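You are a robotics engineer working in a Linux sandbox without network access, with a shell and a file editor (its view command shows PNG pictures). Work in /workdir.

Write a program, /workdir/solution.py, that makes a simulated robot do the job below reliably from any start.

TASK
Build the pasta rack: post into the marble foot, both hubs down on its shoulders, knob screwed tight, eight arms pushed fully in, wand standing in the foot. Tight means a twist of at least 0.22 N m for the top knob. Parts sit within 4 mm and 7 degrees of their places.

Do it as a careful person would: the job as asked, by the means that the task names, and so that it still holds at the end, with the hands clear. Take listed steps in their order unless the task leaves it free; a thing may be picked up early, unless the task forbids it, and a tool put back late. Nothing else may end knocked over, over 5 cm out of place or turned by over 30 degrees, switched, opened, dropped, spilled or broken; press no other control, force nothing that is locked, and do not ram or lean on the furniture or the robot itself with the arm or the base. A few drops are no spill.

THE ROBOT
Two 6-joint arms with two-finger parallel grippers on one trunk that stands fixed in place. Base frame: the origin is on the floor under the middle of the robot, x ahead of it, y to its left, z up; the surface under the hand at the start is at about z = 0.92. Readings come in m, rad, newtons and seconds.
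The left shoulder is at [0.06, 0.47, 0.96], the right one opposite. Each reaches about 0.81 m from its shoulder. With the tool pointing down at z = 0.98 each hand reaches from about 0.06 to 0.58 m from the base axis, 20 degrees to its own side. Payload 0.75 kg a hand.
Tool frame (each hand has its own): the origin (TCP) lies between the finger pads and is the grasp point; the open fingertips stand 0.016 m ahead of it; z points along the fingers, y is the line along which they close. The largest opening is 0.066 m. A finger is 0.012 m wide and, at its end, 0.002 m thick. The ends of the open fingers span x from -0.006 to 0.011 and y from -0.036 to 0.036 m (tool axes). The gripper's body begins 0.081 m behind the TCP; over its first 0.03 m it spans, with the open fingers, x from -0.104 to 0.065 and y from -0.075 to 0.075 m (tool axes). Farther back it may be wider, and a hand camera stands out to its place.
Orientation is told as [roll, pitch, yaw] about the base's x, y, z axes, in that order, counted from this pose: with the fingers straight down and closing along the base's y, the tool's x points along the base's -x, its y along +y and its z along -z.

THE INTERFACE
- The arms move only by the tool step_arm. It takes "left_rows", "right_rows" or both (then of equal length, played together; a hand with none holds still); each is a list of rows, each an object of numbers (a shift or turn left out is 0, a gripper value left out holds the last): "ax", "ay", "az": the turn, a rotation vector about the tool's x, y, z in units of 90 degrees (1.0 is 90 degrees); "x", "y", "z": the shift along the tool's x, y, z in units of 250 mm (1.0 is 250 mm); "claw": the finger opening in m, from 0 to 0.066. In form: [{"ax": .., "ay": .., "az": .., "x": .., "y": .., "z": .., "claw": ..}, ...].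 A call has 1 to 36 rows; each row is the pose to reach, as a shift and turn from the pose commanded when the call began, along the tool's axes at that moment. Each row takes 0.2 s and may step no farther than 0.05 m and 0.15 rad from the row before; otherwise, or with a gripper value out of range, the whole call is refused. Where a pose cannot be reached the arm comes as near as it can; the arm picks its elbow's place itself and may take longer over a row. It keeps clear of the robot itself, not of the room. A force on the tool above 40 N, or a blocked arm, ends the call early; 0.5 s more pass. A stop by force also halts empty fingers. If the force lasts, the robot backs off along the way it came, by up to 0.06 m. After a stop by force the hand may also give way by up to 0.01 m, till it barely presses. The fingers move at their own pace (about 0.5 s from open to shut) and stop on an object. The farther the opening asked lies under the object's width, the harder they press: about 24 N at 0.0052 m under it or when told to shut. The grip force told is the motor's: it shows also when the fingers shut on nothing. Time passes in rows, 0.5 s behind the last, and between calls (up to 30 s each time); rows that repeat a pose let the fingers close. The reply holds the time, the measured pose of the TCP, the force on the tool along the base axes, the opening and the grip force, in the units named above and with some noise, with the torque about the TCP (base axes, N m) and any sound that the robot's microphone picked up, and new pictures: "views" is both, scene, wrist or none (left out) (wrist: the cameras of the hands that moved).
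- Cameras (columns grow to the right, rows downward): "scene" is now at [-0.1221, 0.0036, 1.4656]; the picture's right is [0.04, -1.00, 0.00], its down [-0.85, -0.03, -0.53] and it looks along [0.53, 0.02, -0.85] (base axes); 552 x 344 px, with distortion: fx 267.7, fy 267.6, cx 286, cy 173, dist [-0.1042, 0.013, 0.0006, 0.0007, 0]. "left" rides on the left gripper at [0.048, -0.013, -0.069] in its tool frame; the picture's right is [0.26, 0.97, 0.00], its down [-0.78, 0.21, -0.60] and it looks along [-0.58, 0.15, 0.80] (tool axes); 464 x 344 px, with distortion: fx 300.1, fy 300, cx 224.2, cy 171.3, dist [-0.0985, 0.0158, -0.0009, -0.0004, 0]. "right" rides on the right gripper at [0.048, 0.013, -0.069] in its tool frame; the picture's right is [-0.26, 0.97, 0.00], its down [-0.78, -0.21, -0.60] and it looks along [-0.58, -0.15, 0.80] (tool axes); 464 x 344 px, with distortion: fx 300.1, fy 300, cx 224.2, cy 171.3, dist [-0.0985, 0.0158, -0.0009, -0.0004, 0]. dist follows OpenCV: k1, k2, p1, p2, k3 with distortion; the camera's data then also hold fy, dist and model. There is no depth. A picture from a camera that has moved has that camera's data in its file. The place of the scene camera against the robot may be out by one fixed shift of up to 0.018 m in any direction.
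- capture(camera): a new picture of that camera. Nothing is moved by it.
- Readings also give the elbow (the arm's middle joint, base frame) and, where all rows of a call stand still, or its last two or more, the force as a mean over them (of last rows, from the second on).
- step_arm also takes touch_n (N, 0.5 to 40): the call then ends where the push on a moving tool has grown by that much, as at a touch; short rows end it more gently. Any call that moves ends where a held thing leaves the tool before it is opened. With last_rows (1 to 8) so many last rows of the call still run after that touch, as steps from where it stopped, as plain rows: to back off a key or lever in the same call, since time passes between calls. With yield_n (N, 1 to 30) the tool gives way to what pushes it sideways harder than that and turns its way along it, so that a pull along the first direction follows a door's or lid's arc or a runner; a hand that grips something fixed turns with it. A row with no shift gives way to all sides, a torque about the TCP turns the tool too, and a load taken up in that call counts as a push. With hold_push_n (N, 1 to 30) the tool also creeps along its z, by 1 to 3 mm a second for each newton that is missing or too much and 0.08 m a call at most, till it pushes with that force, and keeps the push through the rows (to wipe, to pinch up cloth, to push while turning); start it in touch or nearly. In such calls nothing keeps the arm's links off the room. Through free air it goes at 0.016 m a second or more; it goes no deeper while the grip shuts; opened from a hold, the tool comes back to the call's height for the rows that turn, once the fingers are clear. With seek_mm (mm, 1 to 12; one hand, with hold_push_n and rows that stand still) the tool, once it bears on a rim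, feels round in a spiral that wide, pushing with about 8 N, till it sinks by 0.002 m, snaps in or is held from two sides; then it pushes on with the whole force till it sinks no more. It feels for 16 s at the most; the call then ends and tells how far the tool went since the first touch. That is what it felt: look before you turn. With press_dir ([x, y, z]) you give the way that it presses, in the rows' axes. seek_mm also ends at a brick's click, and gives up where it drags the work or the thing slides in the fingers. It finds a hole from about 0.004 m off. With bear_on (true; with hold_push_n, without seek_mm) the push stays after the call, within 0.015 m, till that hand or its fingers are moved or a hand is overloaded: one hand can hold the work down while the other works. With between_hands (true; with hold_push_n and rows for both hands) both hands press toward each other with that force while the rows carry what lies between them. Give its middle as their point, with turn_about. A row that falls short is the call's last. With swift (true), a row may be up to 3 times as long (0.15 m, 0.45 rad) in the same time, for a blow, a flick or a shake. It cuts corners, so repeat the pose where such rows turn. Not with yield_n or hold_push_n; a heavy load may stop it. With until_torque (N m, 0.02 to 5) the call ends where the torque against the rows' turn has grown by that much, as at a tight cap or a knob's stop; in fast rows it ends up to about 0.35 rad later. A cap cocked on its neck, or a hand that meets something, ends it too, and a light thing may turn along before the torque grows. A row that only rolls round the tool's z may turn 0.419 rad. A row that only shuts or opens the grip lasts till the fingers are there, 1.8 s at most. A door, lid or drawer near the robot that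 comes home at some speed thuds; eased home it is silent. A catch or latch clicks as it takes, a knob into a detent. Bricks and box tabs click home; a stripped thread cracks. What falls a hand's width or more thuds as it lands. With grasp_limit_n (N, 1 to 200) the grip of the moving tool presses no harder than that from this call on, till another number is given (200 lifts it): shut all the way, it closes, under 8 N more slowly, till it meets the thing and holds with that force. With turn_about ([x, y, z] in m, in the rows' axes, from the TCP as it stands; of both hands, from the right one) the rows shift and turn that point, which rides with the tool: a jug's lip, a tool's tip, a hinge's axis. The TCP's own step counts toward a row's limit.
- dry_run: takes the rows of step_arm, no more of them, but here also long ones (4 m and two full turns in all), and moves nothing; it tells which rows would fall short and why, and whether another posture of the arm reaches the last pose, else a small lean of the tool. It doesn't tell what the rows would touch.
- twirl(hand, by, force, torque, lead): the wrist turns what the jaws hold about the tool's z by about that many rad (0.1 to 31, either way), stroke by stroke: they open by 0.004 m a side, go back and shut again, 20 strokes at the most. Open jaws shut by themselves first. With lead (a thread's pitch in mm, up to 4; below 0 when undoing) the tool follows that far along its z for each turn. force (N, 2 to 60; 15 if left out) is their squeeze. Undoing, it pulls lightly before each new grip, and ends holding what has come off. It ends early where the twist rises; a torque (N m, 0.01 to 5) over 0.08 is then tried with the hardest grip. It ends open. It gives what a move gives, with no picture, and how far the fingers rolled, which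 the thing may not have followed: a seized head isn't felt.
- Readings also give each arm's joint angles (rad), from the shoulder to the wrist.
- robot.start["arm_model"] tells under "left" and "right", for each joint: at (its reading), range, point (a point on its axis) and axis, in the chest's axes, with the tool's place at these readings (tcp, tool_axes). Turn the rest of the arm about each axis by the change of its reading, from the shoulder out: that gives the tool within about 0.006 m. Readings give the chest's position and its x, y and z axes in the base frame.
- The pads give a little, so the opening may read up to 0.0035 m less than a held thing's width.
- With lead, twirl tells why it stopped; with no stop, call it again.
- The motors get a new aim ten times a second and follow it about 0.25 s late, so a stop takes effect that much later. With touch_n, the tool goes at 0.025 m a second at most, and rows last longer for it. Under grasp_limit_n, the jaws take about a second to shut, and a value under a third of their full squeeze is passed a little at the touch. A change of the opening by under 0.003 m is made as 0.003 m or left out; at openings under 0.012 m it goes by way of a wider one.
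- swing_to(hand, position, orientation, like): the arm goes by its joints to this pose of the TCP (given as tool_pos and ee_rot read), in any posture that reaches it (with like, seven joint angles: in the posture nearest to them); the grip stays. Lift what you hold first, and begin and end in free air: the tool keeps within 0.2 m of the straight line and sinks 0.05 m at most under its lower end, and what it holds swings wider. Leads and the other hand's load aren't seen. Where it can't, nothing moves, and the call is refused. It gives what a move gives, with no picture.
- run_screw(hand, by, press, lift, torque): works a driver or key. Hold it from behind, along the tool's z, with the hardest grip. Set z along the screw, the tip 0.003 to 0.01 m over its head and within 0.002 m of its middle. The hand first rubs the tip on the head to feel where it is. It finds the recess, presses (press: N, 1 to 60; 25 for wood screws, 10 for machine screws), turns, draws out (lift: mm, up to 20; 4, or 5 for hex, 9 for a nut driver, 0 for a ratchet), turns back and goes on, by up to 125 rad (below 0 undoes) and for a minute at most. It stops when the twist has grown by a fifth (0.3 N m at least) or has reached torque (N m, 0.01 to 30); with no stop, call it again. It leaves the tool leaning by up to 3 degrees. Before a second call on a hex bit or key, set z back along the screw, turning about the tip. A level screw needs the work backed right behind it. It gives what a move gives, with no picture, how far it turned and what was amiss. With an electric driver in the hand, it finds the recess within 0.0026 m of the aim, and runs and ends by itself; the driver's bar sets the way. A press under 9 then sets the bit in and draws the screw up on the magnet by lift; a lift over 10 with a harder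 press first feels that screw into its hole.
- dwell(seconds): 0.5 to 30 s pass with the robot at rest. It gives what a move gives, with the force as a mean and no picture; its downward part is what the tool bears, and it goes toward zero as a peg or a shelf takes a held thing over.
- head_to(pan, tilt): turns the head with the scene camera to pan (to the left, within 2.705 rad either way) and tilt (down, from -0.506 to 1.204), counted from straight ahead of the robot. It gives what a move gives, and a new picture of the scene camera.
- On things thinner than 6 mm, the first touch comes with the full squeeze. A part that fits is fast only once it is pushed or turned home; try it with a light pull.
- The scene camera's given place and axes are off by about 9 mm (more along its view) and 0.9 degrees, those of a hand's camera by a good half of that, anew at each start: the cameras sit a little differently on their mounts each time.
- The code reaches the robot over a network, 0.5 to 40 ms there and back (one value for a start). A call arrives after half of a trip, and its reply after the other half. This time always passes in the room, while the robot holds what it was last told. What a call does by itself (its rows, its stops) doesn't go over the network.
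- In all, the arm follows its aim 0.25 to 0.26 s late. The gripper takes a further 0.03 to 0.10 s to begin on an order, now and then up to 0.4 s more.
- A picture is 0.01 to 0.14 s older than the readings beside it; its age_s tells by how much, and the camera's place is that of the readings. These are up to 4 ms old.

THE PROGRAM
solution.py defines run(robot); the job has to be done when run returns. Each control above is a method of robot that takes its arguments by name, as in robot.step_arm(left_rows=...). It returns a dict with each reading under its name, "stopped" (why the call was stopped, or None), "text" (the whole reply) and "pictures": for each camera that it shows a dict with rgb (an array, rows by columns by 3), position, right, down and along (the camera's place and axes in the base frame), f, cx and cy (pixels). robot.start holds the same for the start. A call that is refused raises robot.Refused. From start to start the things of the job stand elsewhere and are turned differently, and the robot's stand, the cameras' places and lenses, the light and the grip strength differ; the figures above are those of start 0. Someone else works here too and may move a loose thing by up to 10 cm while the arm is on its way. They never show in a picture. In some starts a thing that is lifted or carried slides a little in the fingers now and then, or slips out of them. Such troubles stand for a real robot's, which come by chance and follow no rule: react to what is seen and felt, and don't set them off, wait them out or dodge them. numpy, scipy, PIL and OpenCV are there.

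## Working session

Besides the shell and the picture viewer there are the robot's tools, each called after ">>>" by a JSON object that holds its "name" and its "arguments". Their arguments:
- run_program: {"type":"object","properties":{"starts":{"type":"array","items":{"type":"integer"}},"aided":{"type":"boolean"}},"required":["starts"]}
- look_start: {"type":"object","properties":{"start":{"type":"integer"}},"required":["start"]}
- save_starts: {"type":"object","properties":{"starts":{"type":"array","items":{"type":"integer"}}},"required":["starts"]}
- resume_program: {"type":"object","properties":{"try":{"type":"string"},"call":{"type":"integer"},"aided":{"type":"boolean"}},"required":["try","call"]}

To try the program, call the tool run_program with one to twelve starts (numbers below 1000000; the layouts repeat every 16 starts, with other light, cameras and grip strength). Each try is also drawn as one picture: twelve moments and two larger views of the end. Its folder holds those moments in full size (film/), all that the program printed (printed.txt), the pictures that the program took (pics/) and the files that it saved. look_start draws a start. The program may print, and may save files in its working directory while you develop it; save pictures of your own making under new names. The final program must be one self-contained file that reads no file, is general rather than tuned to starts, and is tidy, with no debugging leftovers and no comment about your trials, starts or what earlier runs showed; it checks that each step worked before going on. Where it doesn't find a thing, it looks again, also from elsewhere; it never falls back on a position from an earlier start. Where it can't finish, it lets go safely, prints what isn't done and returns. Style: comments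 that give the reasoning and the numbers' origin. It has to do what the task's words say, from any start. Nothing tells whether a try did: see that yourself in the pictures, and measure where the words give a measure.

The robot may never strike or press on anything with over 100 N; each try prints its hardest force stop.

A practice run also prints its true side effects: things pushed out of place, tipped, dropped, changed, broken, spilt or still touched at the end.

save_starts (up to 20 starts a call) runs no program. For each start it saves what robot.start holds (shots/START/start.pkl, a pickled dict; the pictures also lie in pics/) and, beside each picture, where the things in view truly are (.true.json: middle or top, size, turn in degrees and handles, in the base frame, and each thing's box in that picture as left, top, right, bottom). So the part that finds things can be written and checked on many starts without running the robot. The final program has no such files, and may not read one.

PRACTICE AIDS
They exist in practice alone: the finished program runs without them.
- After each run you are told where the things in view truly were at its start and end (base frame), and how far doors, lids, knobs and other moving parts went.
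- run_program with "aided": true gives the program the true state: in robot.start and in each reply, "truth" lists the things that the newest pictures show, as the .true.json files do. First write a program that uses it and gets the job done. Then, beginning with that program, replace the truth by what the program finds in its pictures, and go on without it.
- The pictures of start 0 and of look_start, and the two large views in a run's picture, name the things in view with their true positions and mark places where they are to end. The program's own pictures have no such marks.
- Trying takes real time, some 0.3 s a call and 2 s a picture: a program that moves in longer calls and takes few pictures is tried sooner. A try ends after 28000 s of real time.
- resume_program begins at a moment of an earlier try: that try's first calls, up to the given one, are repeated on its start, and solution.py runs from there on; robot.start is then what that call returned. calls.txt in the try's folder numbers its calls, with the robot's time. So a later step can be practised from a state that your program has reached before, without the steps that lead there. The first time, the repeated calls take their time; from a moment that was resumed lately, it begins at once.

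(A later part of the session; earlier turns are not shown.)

View /workdir/tmp/all0.png

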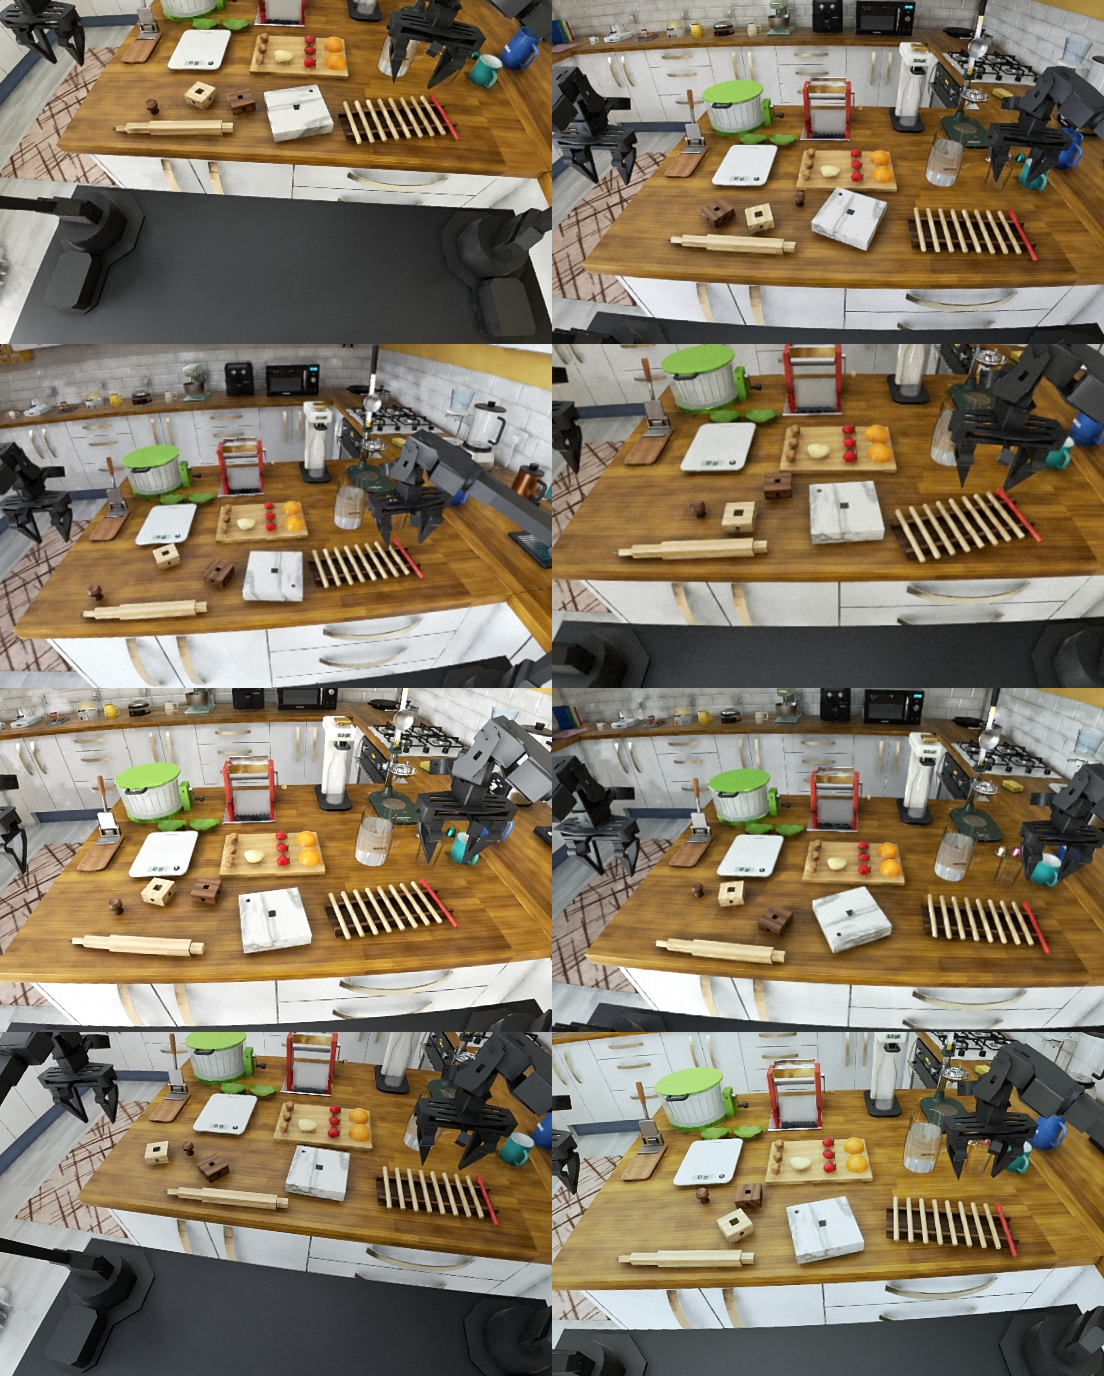

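View /workdir/tmp/all1.png

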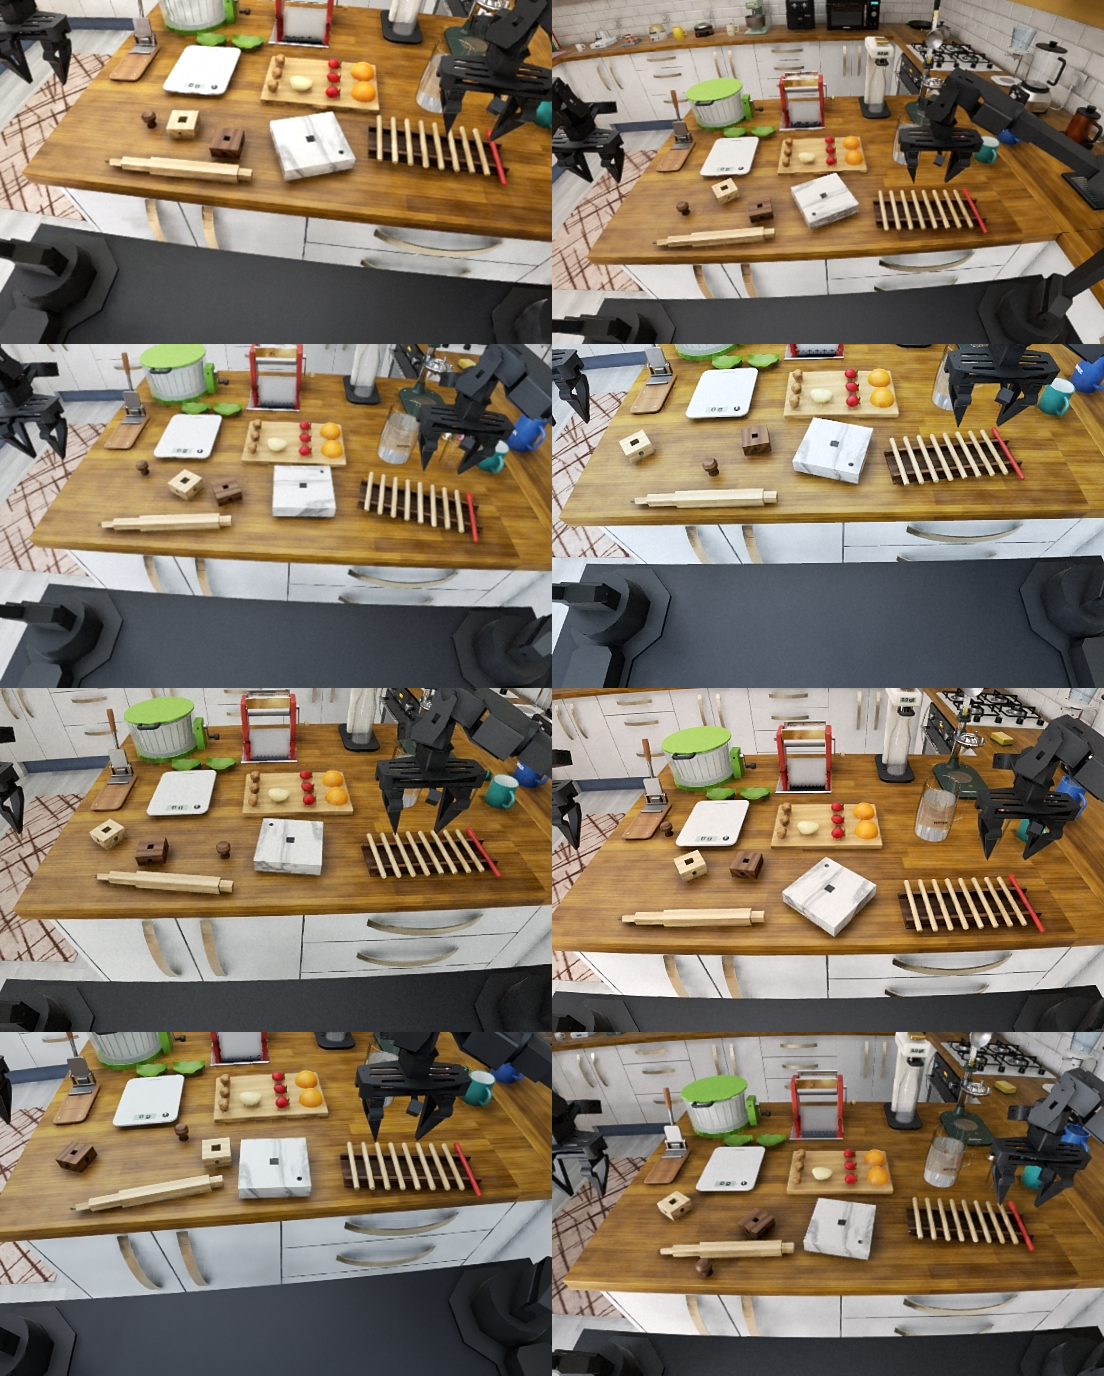

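```bash
cd /workdir; cat > solution.py <<'E'
import numpy as np, pickle, os, sys, time
from scipy.spatial.transform import Rotation as Rot
R0=np.diag([-1.,1,-1])
def pose(r,h):
    return np.array(r[h+'_tool_pos']), Rot.from_euler('xyz',r[h+'_ee_rot']).as_matrix()@R0
LOG=[]
class B:
    def __init__(s,robot):
        s.robot=robot; s.r=robot.start
        s.cmd={h:pose(s.r,h) for h in('left','right')}
    def move(s,h,p,R,claw=None,views='wrist',hold=2,**kw):
        p0,Q=s.cmd[h]
        d=Q.T@(np.array(p)-p0); w=Rot.from_matrix(Q.T@R).as_rotvec()
        n=int(max(np.linalg.norm(d)/0.03,np.linalg.norm(w)/0.12,1))+1
        rows=[]
        for i in list(range(1,n+1))+[n]*hold:
            t=i/n
            row=dict(zip(('x','y','z'),map(float,d*t/0.25))); row.update(zip(('ax','ay','az'),map(float,w*t/(np.pi/2))))
            if claw is not None: row['claw']=claw
            rows.append(row)
        s.r=s.robot.step_arm(**{h+'_rows':rows},views=views,**kw)
        s.cmd[h]=(np.array(p),R)
        pm,Rm=pose(s.r,h)
        print(h,np.round(p,3),'err',np.round((pm-p)*1000,1),np.round(np.degrees(Rot.from_matrix(Rm@R.T).as_rotvec()),2),s.r['stopped'],s.r[h+'_wrist_force'],s.r[h+'_joint angles'])
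        LOG.append(dict(h=h,p=p,R=R,r=s.r))
        return s.r
def ori(yaw,pitch,roll=0):
    # pitch: lean of the fingers forward from straight down
    return Rot.from_euler('z',yaw,degrees=True).as_matrix()@Rot.from_euler('y',-pitch,degrees=True).as_matrix()@R0@Rot.from_euler('z',roll,degrees=True).as_matrix()
def run(robot):
    print(os.getcwd(), os.listdir('.'), os.path.exists('/workdir/shots'), sys.version)
    print([m for m in dir(robot) if not m.startswith('_')])
    b=B(robot)
    T={t['name']:t for t in robot.start['truth']}
    def look(h,tgt,yaw,pitch,dist):
        R=ori(yaw,pitch)
        al=R@np.array([-0.58,0.15 if h=='left' else -0.15,0.8])
        cp=np.array(tgt)-al*dist
        p=cp-R@np.array([0.048,-0.013 if h=='left' else 0.013,-0.069])
        return b.move(h,p,R)
    c=lambda n:np.array(T[n]['centre'])
    r=look('left',c('top knob'),0,0,0.17)
    print(r['text'])
    look('left',c('top knob'),0,20,0.17)
    look('left',c('pale hub'),-24,0,0.17)
    look('left',c('pale hub'),-24,-25,0.17)
    look('left',c('pale hub'),-60,15,0.17)
    look('left',c('dark hub'),-60,15,0.17)
    look('left',c('dark hub'),-60,-20,0.17)
    look('left',c('dark hub'),-20,0,0.17)
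    look('left',c('rack post')+[0,-0.12,0],-20,-30,0.17)
    look('left',c('rack post')+[0,0,0],0,-30,0.17)
    look('left',c('rack post')+[0,0.12,0],0,-30,0.17)
    look('left',c('rack post'),0,-30,0.3)
    b.move('left',[0.3,0.47,1.15],ori(0,0))
    look('right',c('marble foot'),50,0,0.25)
    look('right',c('marble foot'),50,-15,0.18)
    look('right',c('notched rest'),12,-20,0.3)
    look('right',c('notched rest')+[0,0.1,0],12,-20,0.17)
    look('right',c('red wand'),12,-20,0.17)
    look('right',c('red wand'),80,0,0.17)
    pickle.dump(LOG,open('log.pkl','wb'))
E
```

```text
(no output)
```

>>> {"name": "run_program", "arguments": {"starts": [0], "aided": true}}

```text
start 0: the program ran to its end; ended at 40 s after 19 calls; force stops 0; side effects: none; picture: runs/003_start0/film.png
truly, at the start (base frame, m): marble foot middle [0.381, 0.0, 0.937], turned 16.0 degrees; rack post middle [0.311, 0.324, 0.933], turned 93.0 degrees; pale hub middle [0.433, 0.272, 0.935], turned 66.0 degrees; dark hub middle [0.415, 0.155, 0.935], turned -67.0 degrees; rack arm middle [0.354, -0.142, 0.941], turned 12.0 degrees; rack arm middle [0.36, -0.175, 0.941], turned 12.0 degrees; rack arm middle [0.367, -0.207, 0.941], turned 12.0 degrees; rack arm middle [0.373, -0.239, 0.941], turned 12.0 degrees; rack arm middle [0.38, -0.272, 0.941], turned 12.0 degrees; rack arm middle [0.387, -0.304, 0.941], turned 12.0 degrees; rack arm middle [0.393, -0.336, 0.941], turned 12.0 degrees; rack arm middle [0.4, -0.369, 0.941], turned 12.0 degrees; red wand middle [0.399, -0.402, 0.941], turned -78.0 degrees; top knob middle [0.378, 0.397, 0.939], turned 126.0 degrees; notched rest middle [0.38, -0.273, 0.93], turned -78.0 degrees; water jug middle [0.62, -0.32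, 1.0], turned -90.0 degrees
truly, at the end (base frame, m): marble foot middle [0.381, 0.0, 0.937], turned 16.0 degrees; rack post middle [0.311, 0.324, 0.933], turned 93.0 degrees; pale hub middle [0.433, 0.272, 0.935], turned 66.0 degrees; dark hub middle [0.415, 0.155, 0.935], turned -67.0 degrees; rack arm middle [0.354, -0.142, 0.941], turned 12.0 degrees; rack arm middle [0.36, -0.175, 0.941], turned 12.0 degrees; rack arm middle [0.367, -0.207, 0.941], turned 12.0 degrees; rack arm middle [0.373, -0.239, 0.941], turned 12.0 degrees; rack arm middle [0.38, -0.272, 0.941], turned 12.0 degrees; rack arm middle [0.387, -0.304, 0.941], turned 12.0 degrees; rack arm middle [0.393, -0.336, 0.941], turned 12.0 degrees; rack arm middle [0.4, -0.369, 0.941], turned 12.0 degrees; red wand middle [0.399, -0.402, 0.941], turned -78.0 degrees; top knob middle [0.378, 0.397, 0.939], turned 126.0 degrees; notched rest middle [0.38, -0.273, 0.93], turned -78.0 degrees; tumbler middle [0.58, -0.46, 0.968], turned 176.0 degrees
truly, parts that move: kitchen scale tare button slides from 0 (shut) to 2 (open) mm: -0 at the start, -0 to -0 on the way, -0 at the end
 [0.308 0.385 0.985] err [ 0.4  0.3 -2.1] [0.11 0.69 0.15] None [6.6, -2.7, 2.0] [0.44, -0.485, 0.0, 2.334, -0.171, 0.997, 0.513]
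left [0.382 0.281 1.002] err [-1.5  2.6 -0.2] [ 0.26 -0.12  0.39] None [-6.4, 5.4, -2.9] [0.529, 0.054, 0.0, 1.702, -0.005, 1.388, 0.117]
left [0.412 0.268 1.017] err [-1.2  0.2 -0.2] [ 0.56 -0.02 -0.25] None [-12.0, 5.0, -4.9] [0.51, 0.473, 0.0, 1.107, 0.031, 2.002, 0.094]
left [0.389 0.323 0.987] err [ 0.6 -0.8 -7.3] [0.82 1.18 0.03] None [8.4, -3.6, 0.2] [0.332, -0.068, 0.0, 1.943, 0.183, 1.098, -0.784]
left [0.371 0.206 0.987] err [-3.1  3.6 -0.4] [ 0.7   0.02 -0.02] None [-5.7, 5.1, -0.5] [0.656, 0.024, 0.0, 1.812, 0.101, 1.073, -0.429]
left [0.392 0.17  1.015] err [ 0.4  0.8 -0.5] [ 0.3  -0.07  0.1 ] None [-11.1, 11.4, -6.0] [0.775, 0.579, 0.0, 0.913, -0.103, 1.99, -0.295]
left [0.363 0.161 1.002] err [  2.2  -0.1 -13.7] [ 1.68  1.09 -0.24] None [8.1, -8.8, 1.5] [0.796, 0.297, 0.0, 1.414, -0.007, 1.466, 0.443]
left [0.297 0.196 1.016] err [-0.2 -0.8  0.5] [ 0.35 -0.65 -0.31] None [-4.2, 4.4, -1.0] [0.757, 0.332, 0.0, 1.351, 0.201, 1.936, 0.431]
left [0.301 0.312 1.016] err [ 2.5 -1.3 -5.6] [ 0.93  1.17 -0.15] None [8.8, -4.2, 2.2] [0.44, 0.108, 0.0, 1.7, 0.215, 1.836, 0.443]
left [0.301 0.432 1.016] err [ 2.9 -1.4 -4.9] [ 0.25  0.71 -0.03] None [10.1, -1.8, 0.5] [0.117, -0.005, 0.0, 1.834, 0.058, 1.845, 0.117]
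left [0.287 0.292 1.144] err [-1.6  7.9 -8.6] [ 0.45 -0.38  0.14] None [-6.7, 4.4, -6.3] [0.485, 0.04, 0.0, 1.358, 0.281, 2.194, 0.6]
left [0.3  0.47 1.15] err [  2.    5.6 -12.3] [-0.17  0.52  0.12] None [7.4, -0.5, 5.5] [-0.024, -0.349, 0.0, 1.667, 0.003, 1.833, -0.023]
right [ 0.3   -0.059  1.068] err [-0.8 -1.   0.7] [-0.11 -0.13 -0.21] None [-7.6, -13.5, -7.2] [1.045, 0.44, 0.0, 0.92, -0.003, 1.782, 0.175]
right [ 0.348 -0.018  1.024] err [-23.6 -17.2  23. ] [ 5.58 -5.37 -0.17] None [-5.0, -6.5, -2.5] [1.021, 0.846, 0.0, 0.272, 0.014, 2.15, 0.159]
right [ 0.315 -0.254  1.134] err [-26.7 -26.7 -11.1] [ 5.38 -4.19  0.17] None [8.0, 6.2, 5.3] [0.585, -0.061, 0.0, 1.456, 0.173, 1.957, 0.407]
right [ 0.353 -0.166  1.01 ] err [-22.9 -20.9   7.9] [ 5.46 -4.59 -0.05] None [-6.8, -8.1, -2.7] [0.716, 0.234, 0.0, 1.428, 0.185, 1.667, 0.492]
right [ 0.372 -0.395  1.021] err [-19.  -16.7 -19.4] [ 6.07 -3.57 -0.22] None [9.5, 2.2, 2.0] [0.148, 0.002, 0.0, 1.792, 0.072, 1.621, -0.08]
right [ 0.378 -0.45   1.008] err [-19.6 -15.7 -23.8] [ 6.18 -3.54 -0.27] None [8.7, 0.1, 2.3] [-0.059, -0.201, 0.0, 2.054, 0.117, 1.234, -1.489]
```

```bash
cd /workdir; ls -R runs/003_start0 | head -80; head -40 runs/003_start0/printed.txt; cat runs/003_start0/calls.txt | cut -c1-200
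```

```text
runs/003_start0:
calls.txt
film
film.png
log.pkl
pics
printed.txt
solution.py

runs/003_start0/film:
00_0s.png
01_6s.png
02_6s.png
03_12s.png
04_18s.png
05_24s.png
06_24s.png
07_29s.png
08_34s.png
09_40s.png
10_40s.png
11_40s.png

runs/003_start0/pics:
000_left.json
000_left.png
000_right.json
000_right.png
000_scene.json
000_scene.png
001_left.json
001_left.png
002_left.json
002_left.png
003_left.json
003_left.png
005_left.json
005_left.png
006_left.json
006_left.png
007_left.json
007_left.png
009_left.json
009_left.png
010_left.json
010_left.png
011_left.json
011_left.png
013_left.json
013_left.png
014_left.json
014_left.png
015_left.json
015_left.png
017_left.json
017_left.png
018_right.json
018_right.png
019_right.json
019_right.png
021_right.json
021_right.png
022_right.json
022_right.png
024_right.json
024_right.png
025_right.json
025_right.png
/workdir/runs/003_start0 ['.link', 'solution.py', 'printed.txt', 'pics'] True 3.13.15 (main, Aug  5 2026, 12:25:43) [GCC 15.3.0]
['Refused', 'start']
left [0.327 0.384 1.006] err [-0.5  1.2  5.1] [ 0.11 -0.4   0.  ] None [0.1, 1.2, 5.1] [0.309, -0.248, 0.0, 2.002, -0.003, 1.382, 0.307]
clock: 2.1
left_tool_pos: [0.3269, 0.3857, 1.0111]
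left_ee_rot: [0.002, -0.007, 0.0]
left_wrist_force: [0.1, 1.2, 5.1]
left_mean force: [0.5, 0.67, 3.92]
left_moment: [0.03, 0.24, 0.02]
left_gripper_width: 0.0659
left_finger_force: 0.0
left_joint angles: [0.309, -0.248, 0.0, 2.002, -0.003, 1.382, 0.307]
left_elbow: [0.045, 0.475, 1.265]
right_tool_pos: [0.2862, -0.2087, 1.1459]
right_ee_rot: [-0.01, 0.007, -0.002]
right_wrist_force: [-2.8, -3.0, -4.5]
right_mean force: [-2.66, -3.52, -4.7]
right_moment: [0.2, -0.17, 0.0]
right_gripper_width: 0.0659
right_finger_force: 0.0
right_joint angles: [0.857, 0.005, 0.0, 1.276, 0.0, 1.874, 0.859]
right_elbow: [0.0999, -0.424, 1.2601]
left joints allow a turn about the tool's z of: [3.316, -2.618]
chest position: [-0.0001, 0.0001, 0.9601]
chest axes: [[1.0, 0.0, 0.0], [0.0, 1.0, 0.0], [0.0, 0.0, 1.0]]
head pan, tilt: [0.042, 1.014]
left [0.308 0.385 0.985] err [ 0.4  0.3 -2.1] [0.11 0.69 0.15] None [6.6, -2.7, 2.0] [0.44, -0.485, 0.0, 2.334, -0.171, 0.997, 0.513]
left [0.382 0.281 1.002] err [-1.5  2.6 -0.2] [ 0.26 -0.12  0.39] None [-6.4, 5.4, -2.9] [0.529, 0.054, 0.0, 1.702, -0.005, 1.388, 0.117]
left [0.412 0.268 1.017] err [-1.2  0.2 -0.2] [ 0.56 -0.02 -0.25] None [-12.0, 5.0, -4.9] [0.51, 0.473, 0.0, 1.107, 0.031, 2.002, 0.094]
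left [0.389 0.323 0.987] err [ 0.6 -0.8 -7.3] [0.82 1.18 0.03] None [8.4, -3.6, 0.2] [0.332, -0.068, 0.0, 1.943, 0.183, 1.098, -0.784]
left [0.371 0.206 0.987] err [-3.1  3.6 -0.4] [ 0.7   0.02 -0.02] None [-5.7, 5.1, -0.5] [0.656, 0.024, 0.0, 1.812, 0.101, 1.073, -0.429]
left [0.392 0.17  1.015] err [ 0.4  0.8 -0.5] [ 0.3  -0.07  0.1 ] None [-11.1, 11.4, -6.0] [0.775, 0.579, 0.0, 0.913, -0.103, 1.99, -0.295]
left [0.363 0.161 1.002] err [  2.2  -0.1 -13.7] [ 1.68  1.09 -0.24] None [8.1, -8.8, 1.5] [0.796, 0.297, 0.0, 1.414, -0.007, 1.466, 0.443]
left [0.297 0.196 1.016] err [-0.2 -0.8  0.5] [ 0.35 -0.65 -0.31] None [-4.2, 4.4, -1.0] [0.757, 0.332, 0.0, 1.351, 0.201, 1.936, 0.431]
left [0.301 0.312 1.016] err [ 2.5 -1.3 -5.6] [ 0.93  1.17 -0.15] None [8.8, -4.2, 2.2] [0.44, 0.108, 0.0, 1.7, 0.215, 1.836, 0.443]
left [0.301 0.432 1.016] err [ 2.9 -1.4 -4.9] [ 0.25  0.71 -0.03] None [10.1, -1.8, 0.5] [0.117, -0.005, 0.0, 1.834, 0.058, 1.845, 0.117]
left [0.287 0.292 1.144] err [-1.6  7.9 -8.6] [ 0.45 -0.38  0.14] None [-6.7, 4.4, -6.3] [0.485, 0.04, 0.0, 1.358, 0.281, 2.194, 0.6]
left [0.3  0.47 1.15] err [  2.    5.6 -12.3] [-0.17  0.52  0.12] None [7.4, -0.5, 5.5] [-0.024, -0.349, 0.0, 1.667, 0.003, 1.833, -0.023]
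right [ 0.3   -0.059  1.068] err [-0.8 -1.   0.7] [-0.11 -0.13 -0.21] None [-7.6, -13.5, -7.2] [1.045, 0.44, 0.0, 0.92, -0.003, 1.782, 0.175]
right [ 0.348 -0.018  1.024] err [-23.6 -17.2  23. ] [ 5.58 -5.37 -0.17] None [-5.0, -6.5, -2.5] [1.021, 0.846, 0.0, 0.272, 0.014, 2.15, 0.159]
1 2.1 s step_arm
2 3.7 s step_arm
3 5.6 s step_arm
4 7.3 s step_arm
5 9.9 s step_arm
6 11.6 s step_arm
7 13.7 s step_arm
8 16.1 s step_arm
9 18.0 s step_arm
10 19.7 s step_arm
11 21.7 s step_arm
12 23.6 s step_arm
13 25.7 s step_arm
14 28.3 s step_arm
15 29.3 s step_arm
16 32.2 s step_arm
17 34.3 s step_arm
18 36.9 s step_arm
19 40.0 s step_arm
```

View /workdir/runs/003_start0/film.png

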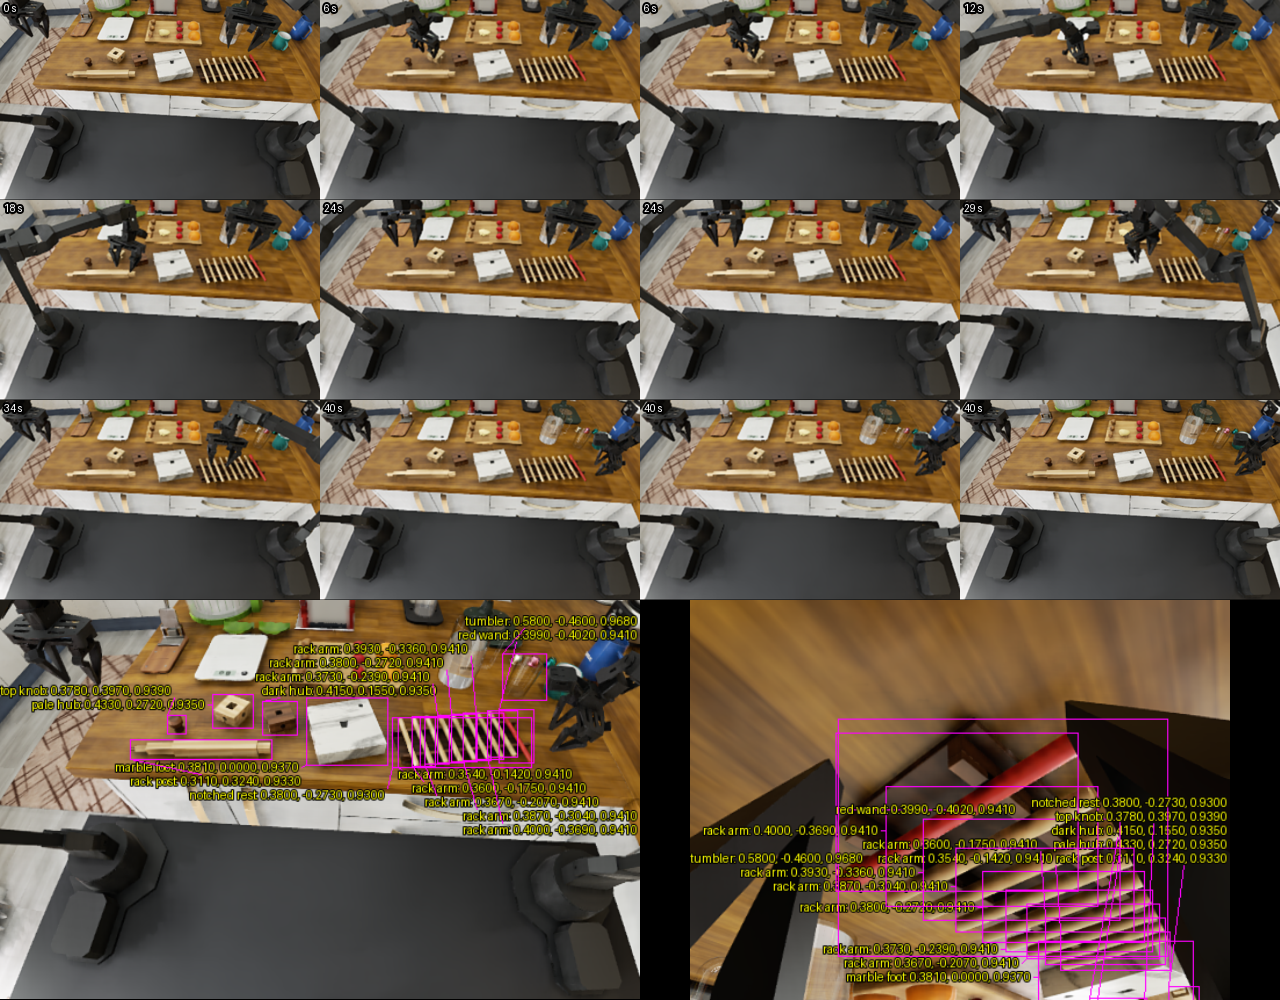

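```bash
cd /workdir; cat > tmp/sheet.py <<'E'
import sys,cv2,numpy as np
def sheet(files,out,cols=3,scale=1.0):
    ims=[]
    for f in files:
        im=cv2.imread(f)
        im=cv2.resize(im,(int(464*scale),int(344*scale)),interpolation=cv2.INTER_CUBIC) if im.shape[1]!=552 else cv2.resize(im,(int(464*scale),int(344*scale)),interpolation=cv2.INTER_AREA)
        cv2.putText(im,f.split('/')[-1],(3,14),0,0.45,(0,255,255),1)
        ims.append(im)
    while len(ims)%cols: ims.append(np.zeros_like(ims[0]))
    cv2.imwrite(out,np.vstack([np.hstack(ims[i:i+cols]) for i in range(0,len(ims),cols)]))
if __name__=='__main__':
    sheet(sys.argv[4:],sys.argv[1],int(sys.argv[2]),float(sys.argv[3]))
E
P=runs/003_start0/pics; python3 tmp/sheet.py tmp/s1.png 3 1.2 $P/00[1-9]_left.png $P/01[0-3]_left.png | head; python3 tmp/sheet.py tmp/s2.png 3 1.2 $P/01[45]_left.png $P/01[89]_right.png $P/02*_right.png;  python3 -c "
import pickle
L=pickle.load(open('runs/003_start0/log.pkl','rb'))
print(L[13]['r']['text']); print(L[13]['r'].keys()); print(L[2]['r']['truth'])"
```

```text
clock: 28.3
left_tool_pos: [0.3017, 0.4757, 1.1374]
left_ee_rot: [-0.003, 0.009, 0.002]
left_wrist_force: [7.0, -0.4, 3.9]
left_mean force: [6.29, -0.55, 4.9]
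left_moment: [-0.03, 0.16, 0.03]
left_gripper_width: 0.0659
left_finger_force: 0.1
left_joint angles: [-0.026, -0.351, 0.0, 1.669, 0.003, 1.833, -0.023]
left_elbow: [0.013, 0.4689, 1.262]
right_tool_pos: [0.2991, -0.0596, 1.0687]
right_ee_rot: [-0.003, 0.0, 0.869]
right_wrist_force: [-7.6, -13.5, -7.2]
right_mean force: [-7.07, -12.5, -6.85]
right_moment: [0.1, -0.08, -0.03]
right_gripper_width: 0.0659
right_finger_force: 0.0
right_joint angles: [1.045, 0.44, 0.0, 0.92, -0.003, 1.782, 0.175]
right_elbow: [0.1507, -0.313, 1.2062]
right joints allow a turn about the tool's z of: [2.793, -3.142]
chest position: [-0.0001, 0.0001, 0.9601]
chest axes: [[1.0, 0.0, 0.0], [0.0, 1.0, 0.0], [0.0, 0.0, 1.0]]
head pan, tilt: [0.042, 1.014]
dict_keys(['stopped', 'text', 'clock', 'left_tool_pos', 'left_ee_rot', 'left_wrist_force', 'left_mean force', 'left_moment', 'left_gripper_width', 'left_finger_force', 'left_joint angles', 'left_elbow', 'right_tool_pos', 'right_ee_rot', 'right_wrist_force', 'right_mean force', 'right_moment', 'right_gripper_width', 'right_finger_force', 'right_joint angles', 'right_elbow', "right joints allow a turn about the tool's z of", 'chest position', 'chest axes', 'head pan, tilt', 'truth', 'pictures'])
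[{'name': 'marble foot', 'centre': [0.381, 0.0, 0.937], 'size': [0.15, 0.15, 0.035], 'yaw': 16.0, 'tilt': 0, 'foot_top_z': [0.92, 0.955]}, {'name': 'rack post', 'centre': [0.311, 0.324, 0.933], 'size': [0.026, 0.026, 0.328], 'yaw': 93.0, 'tilt': 90, 'foot_top_z': [0.92, 0.946]}, {'name': 'pale hub', 'centre': [0.433, 0.272, 0.935], 'size': [0.064, 0.064, 0.03], 'yaw': 66.0, 'tilt': 0, 'foot_top_z': [0.92, 0.95]}, {'name': 'dark hub', 'centre': [0.415, 0.155, 0.935], 'size': [0.064, 0.064, 0.03], 'yaw': -67.0, 'tilt': 0, 'foot_top_z': [0.92, 0.95]}, {'name': 'rack arm', 'centre': [0.354, -0.142, 0.941], 'size': [0.14, 0.011, 0.011], 'yaw': 12.0, 'tilt': 14, 'foot_top_z': [0.935, 0.948]}, {'name': 'rack arm', 'centre': [0.36, -0.175, 0.941], 'size': [0.14, 0.011, 0.011], 'yaw': 12.0, 'tilt': 14, 'foot_top_z': [0.935, 0.948]}, {'name': 'rack arm', 'centre': [0.367, -0.207, 0.941], 'size': [0.14, 0.011, 0.011], 'yaw': 12.0, 'tilt': 14, 'foot_top_z': [0.935, 0.948]}, {'name': 'rack arm', 'centre': [0.373, -0.239, 0.941], 'size': [0.14, 0.011, 0.011], 'yaw': 12.0, 'tilt': 14, 'foot_top_z': [0.935, 0.948]}, {'name': 'rack arm', 'centre': [0.38, -0.272, 0.941], 'size': [0.14, 0.011, 0.011], 'yaw': 12.0, 'tilt': 14, 'foot_top_z': [0.935, 0.948]}, {'name': 'rack arm', 'centre': [0.387, -0.304, 0.941], 'size': [0.14, 0.011, 0.011], 'yaw': 12.0, 'tilt': 14, 'foot_top_z': [0.935, 0.948]}, {'name': 'rack arm', 'centre': [0.393, -0.336, 0.941], 'size': [0.14, 0.011, 0.011], 'yaw': 12.0, 'tilt': 14, 'foot_top_z': [0.935, 0.948]}, {'name': 'rack arm', 'centre': [0.4, -0.369, 0.941], 'size': [0.14, 0.011, 0.011], 'yaw': 12.0, 'tilt': 14, 'foot_top_z': [0.935, 0.948]}, {'name': 'red wand', 'centre': [0.399, -0.402, 0.941], 'size': [0.014, 0.014, 0.165], 'yaw': -78.0, 'tilt': 90, 'foot_top_z':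 [0.932, 0.949]}, {'name': 'top knob', 'centre': [0.378, 0.397, 0.939], 'size': [0.034, 0.034, 0.038], 'yaw': 126.0, 'tilt': 0, 'foot_top_z': [0.92, 0.958]}, {'name': 'kitchen scale tare button', 'centre': [0.574, 0.275, 0.939], 'handles': [[0.574, 0.275, 0.941]], 'moves': 'slides', 'axis': [0.0, 0.0, -1.0], 'now': -0.0, 'shut_open': [0.0, 0.002]}, {'name': 'notched rest', 'centre': [0.38, -0.273, 0.93], 'size': [0.31, 0.1, 0.021], 'yaw': -78.0, 'tilt': 0, 'foot_top_z': [0.92, 0.941]}]
```

View /workdir/tmp/s1.png

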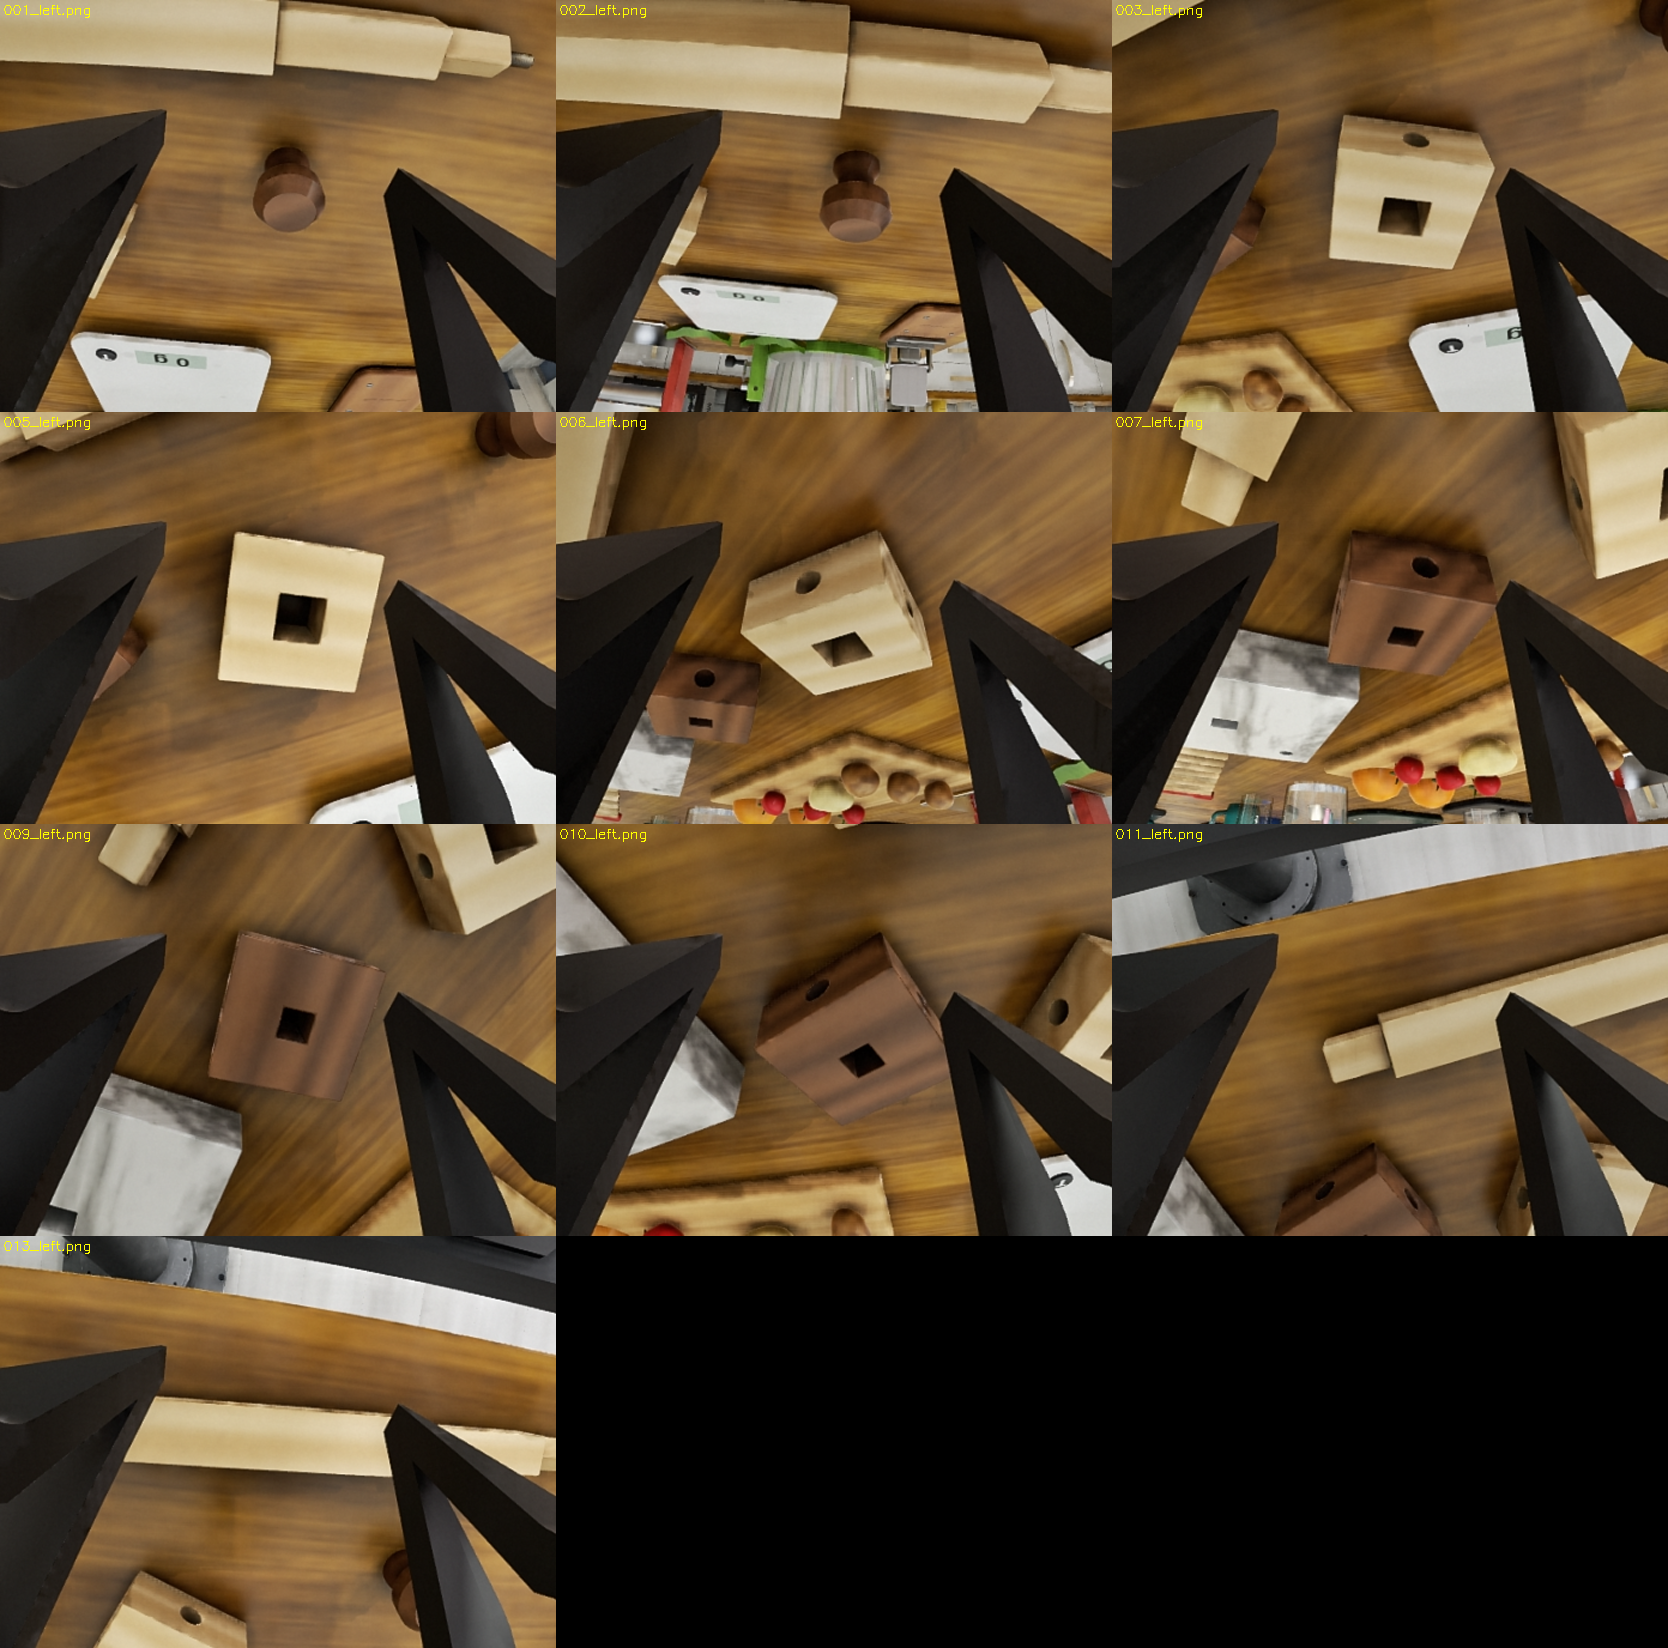

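View /workdir/tmp/s2.png

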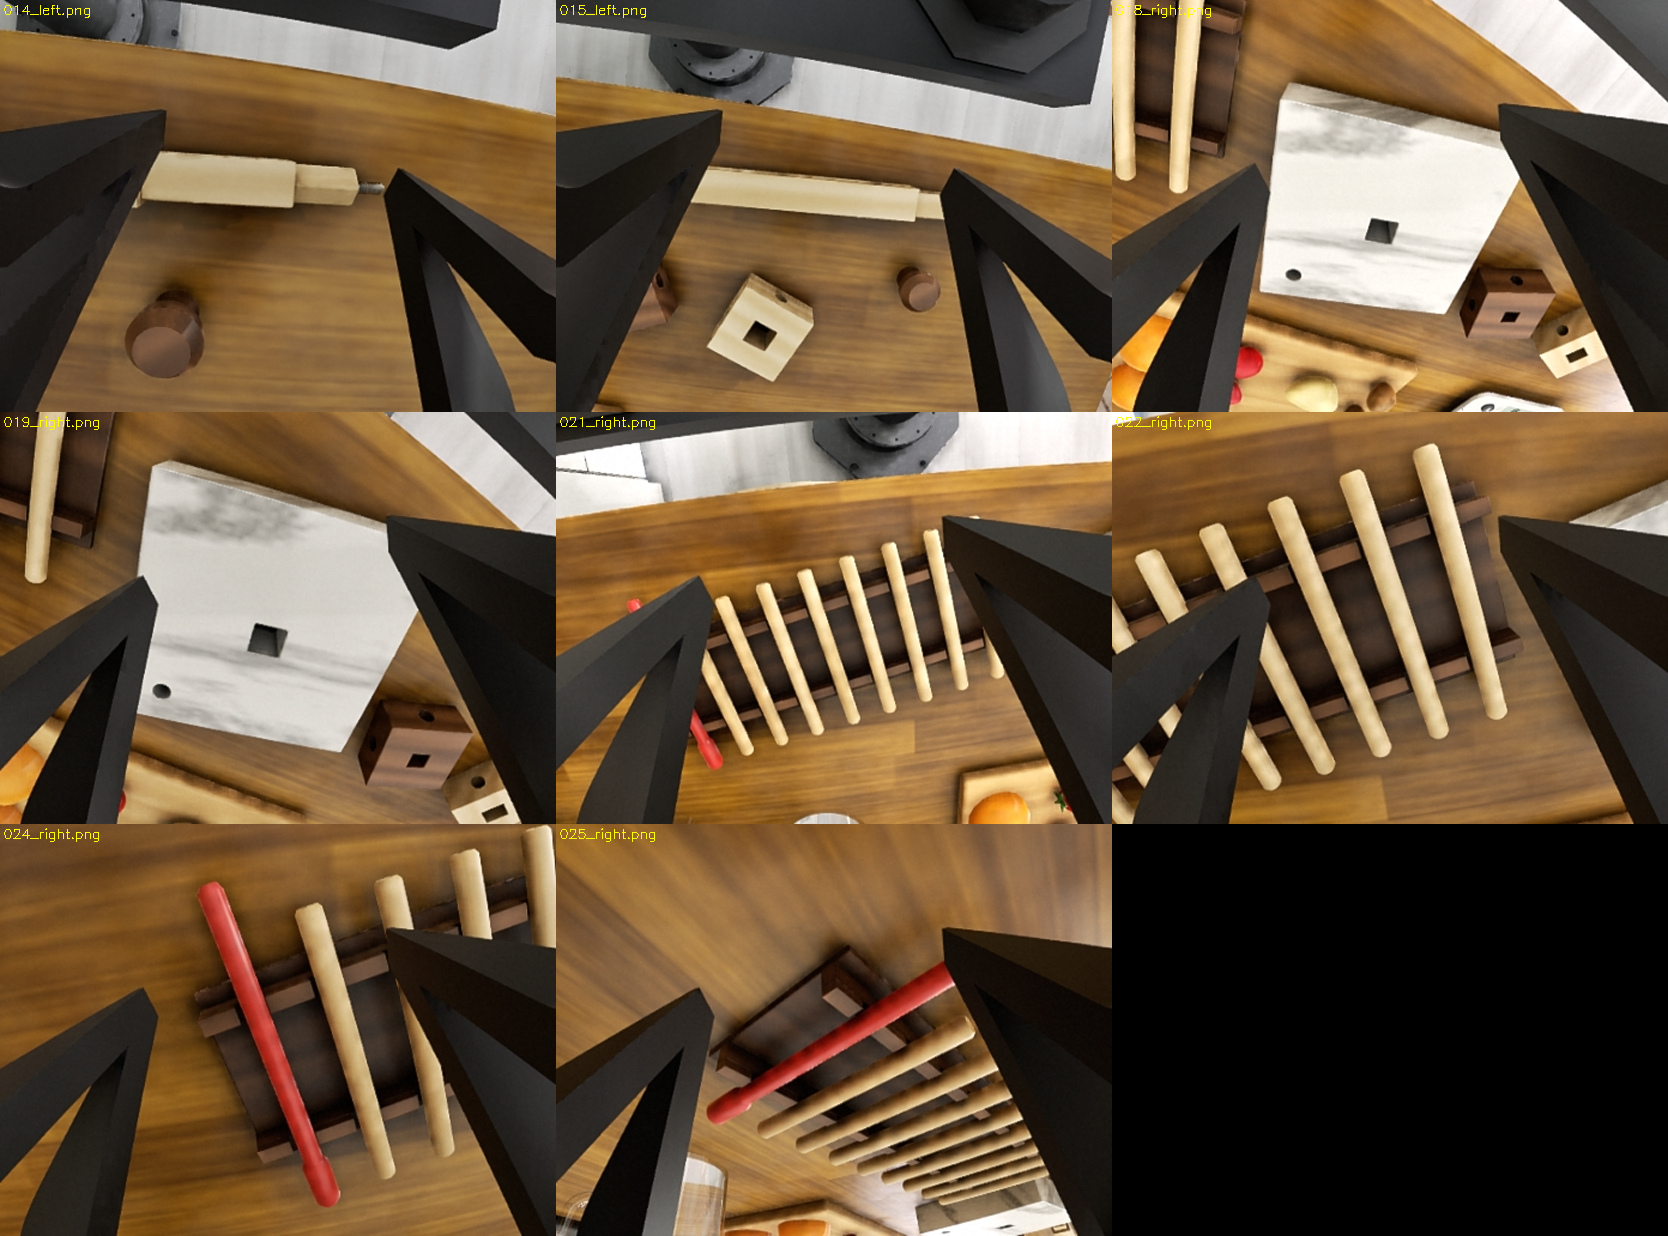

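```bash
cd /workdir; cat > tmp/geo.py <<'E'
import numpy as np, cv2
from scipy.spatial.transform import Rotation as Rot
def cam(p):
    R=np.array([p['right'],p['down'],p['along']]).T
    u,_,v=np.linalg.svd(R); R=u@v
    return np.array(p['position']),R
def proj(P,p,pose=None):
    c,R=pose or cam(p)
    X=(np.atleast_2d(P)-c)@R
    x=X[:,:2]/X[:,2:]
    k1,k2,p1,p2,_=p['dist']
    r2=(x**2).sum(1); g=1+k1*r2+k2*r2**2
    xd=x[:,0]*g+2*p1*x[:,0]*x[:,1]+p2*(r2+2*x[:,0]**2)
    yd=x[:,1]*g+p1*(r2+2*x[:,1]**2)+2*p2*x[:,0]*x[:,1]
    return np.c_[xd*p['f']+p['cx'],yd*p['fy']+p['cy']]
def boxedges(c,size,yaw):
    R=Rot.from_euler('z',yaw,degrees=True).as_matrix()
    E=[]
    for a in range(3):
        for s in(-1,1):
            for t in(-1,1):
                v=np.zeros(3); v[(a+1)%3]=s; v[(a+2)%3]=t
                A=v.copy();B=v.copy();A[a]=-1;B[a]=1
                E.append((c+R@(A*size/2),c+R@(B*size/2)))
    return E
def draw(im,E,p,sc,col=(0,255,0),pose=None):
    c,R=pose or cam(p)
    for A,B in E:
        P=np.linspace(A,B,12); X=(P-c)@R
        if (X[:,2]<0.02).any() or (np.abs(X[:,:2]/X[:,2:])>1.6).any(): continue
        uv=(proj(P,p,pose)+0.5)*sc-0.5
        cv2.polylines(im,[np.round(uv*16).astype(np.int32)],False,col,1,cv2.LINE_AA,4)
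E
python3 - <<'E'
import sys; sys.path.insert(0,'tmp')
from geo import *
import pickle
L=pickle.load(open('runs/003_start0/log.pkl','rb'))
ims=[]
for i in (2,3,4,5,6,7,11,13,14):
    l=L[i]; p=l['r']['pictures'][l['h']]
    im=cv2.resize(p['rgb'][...,::-1],None,fx=1.2,fy=1.2,interpolation=cv2.INTER_CUBIC)
    for t in L[2]['r']['truth']:
        if t['name'] in('marble foot','pale hub','dark hub'):
            draw(im,boxedges(np.array(t['centre']),np.array(t['size']),t['yaw']),p,1.2)
    ims.append(im)
cv2.imwrite('tmp/s1.png',np.vstack([np.hstack(ims[i:i+3]) for i in(0,3,6)]))
E
```

```text
(no output)
```

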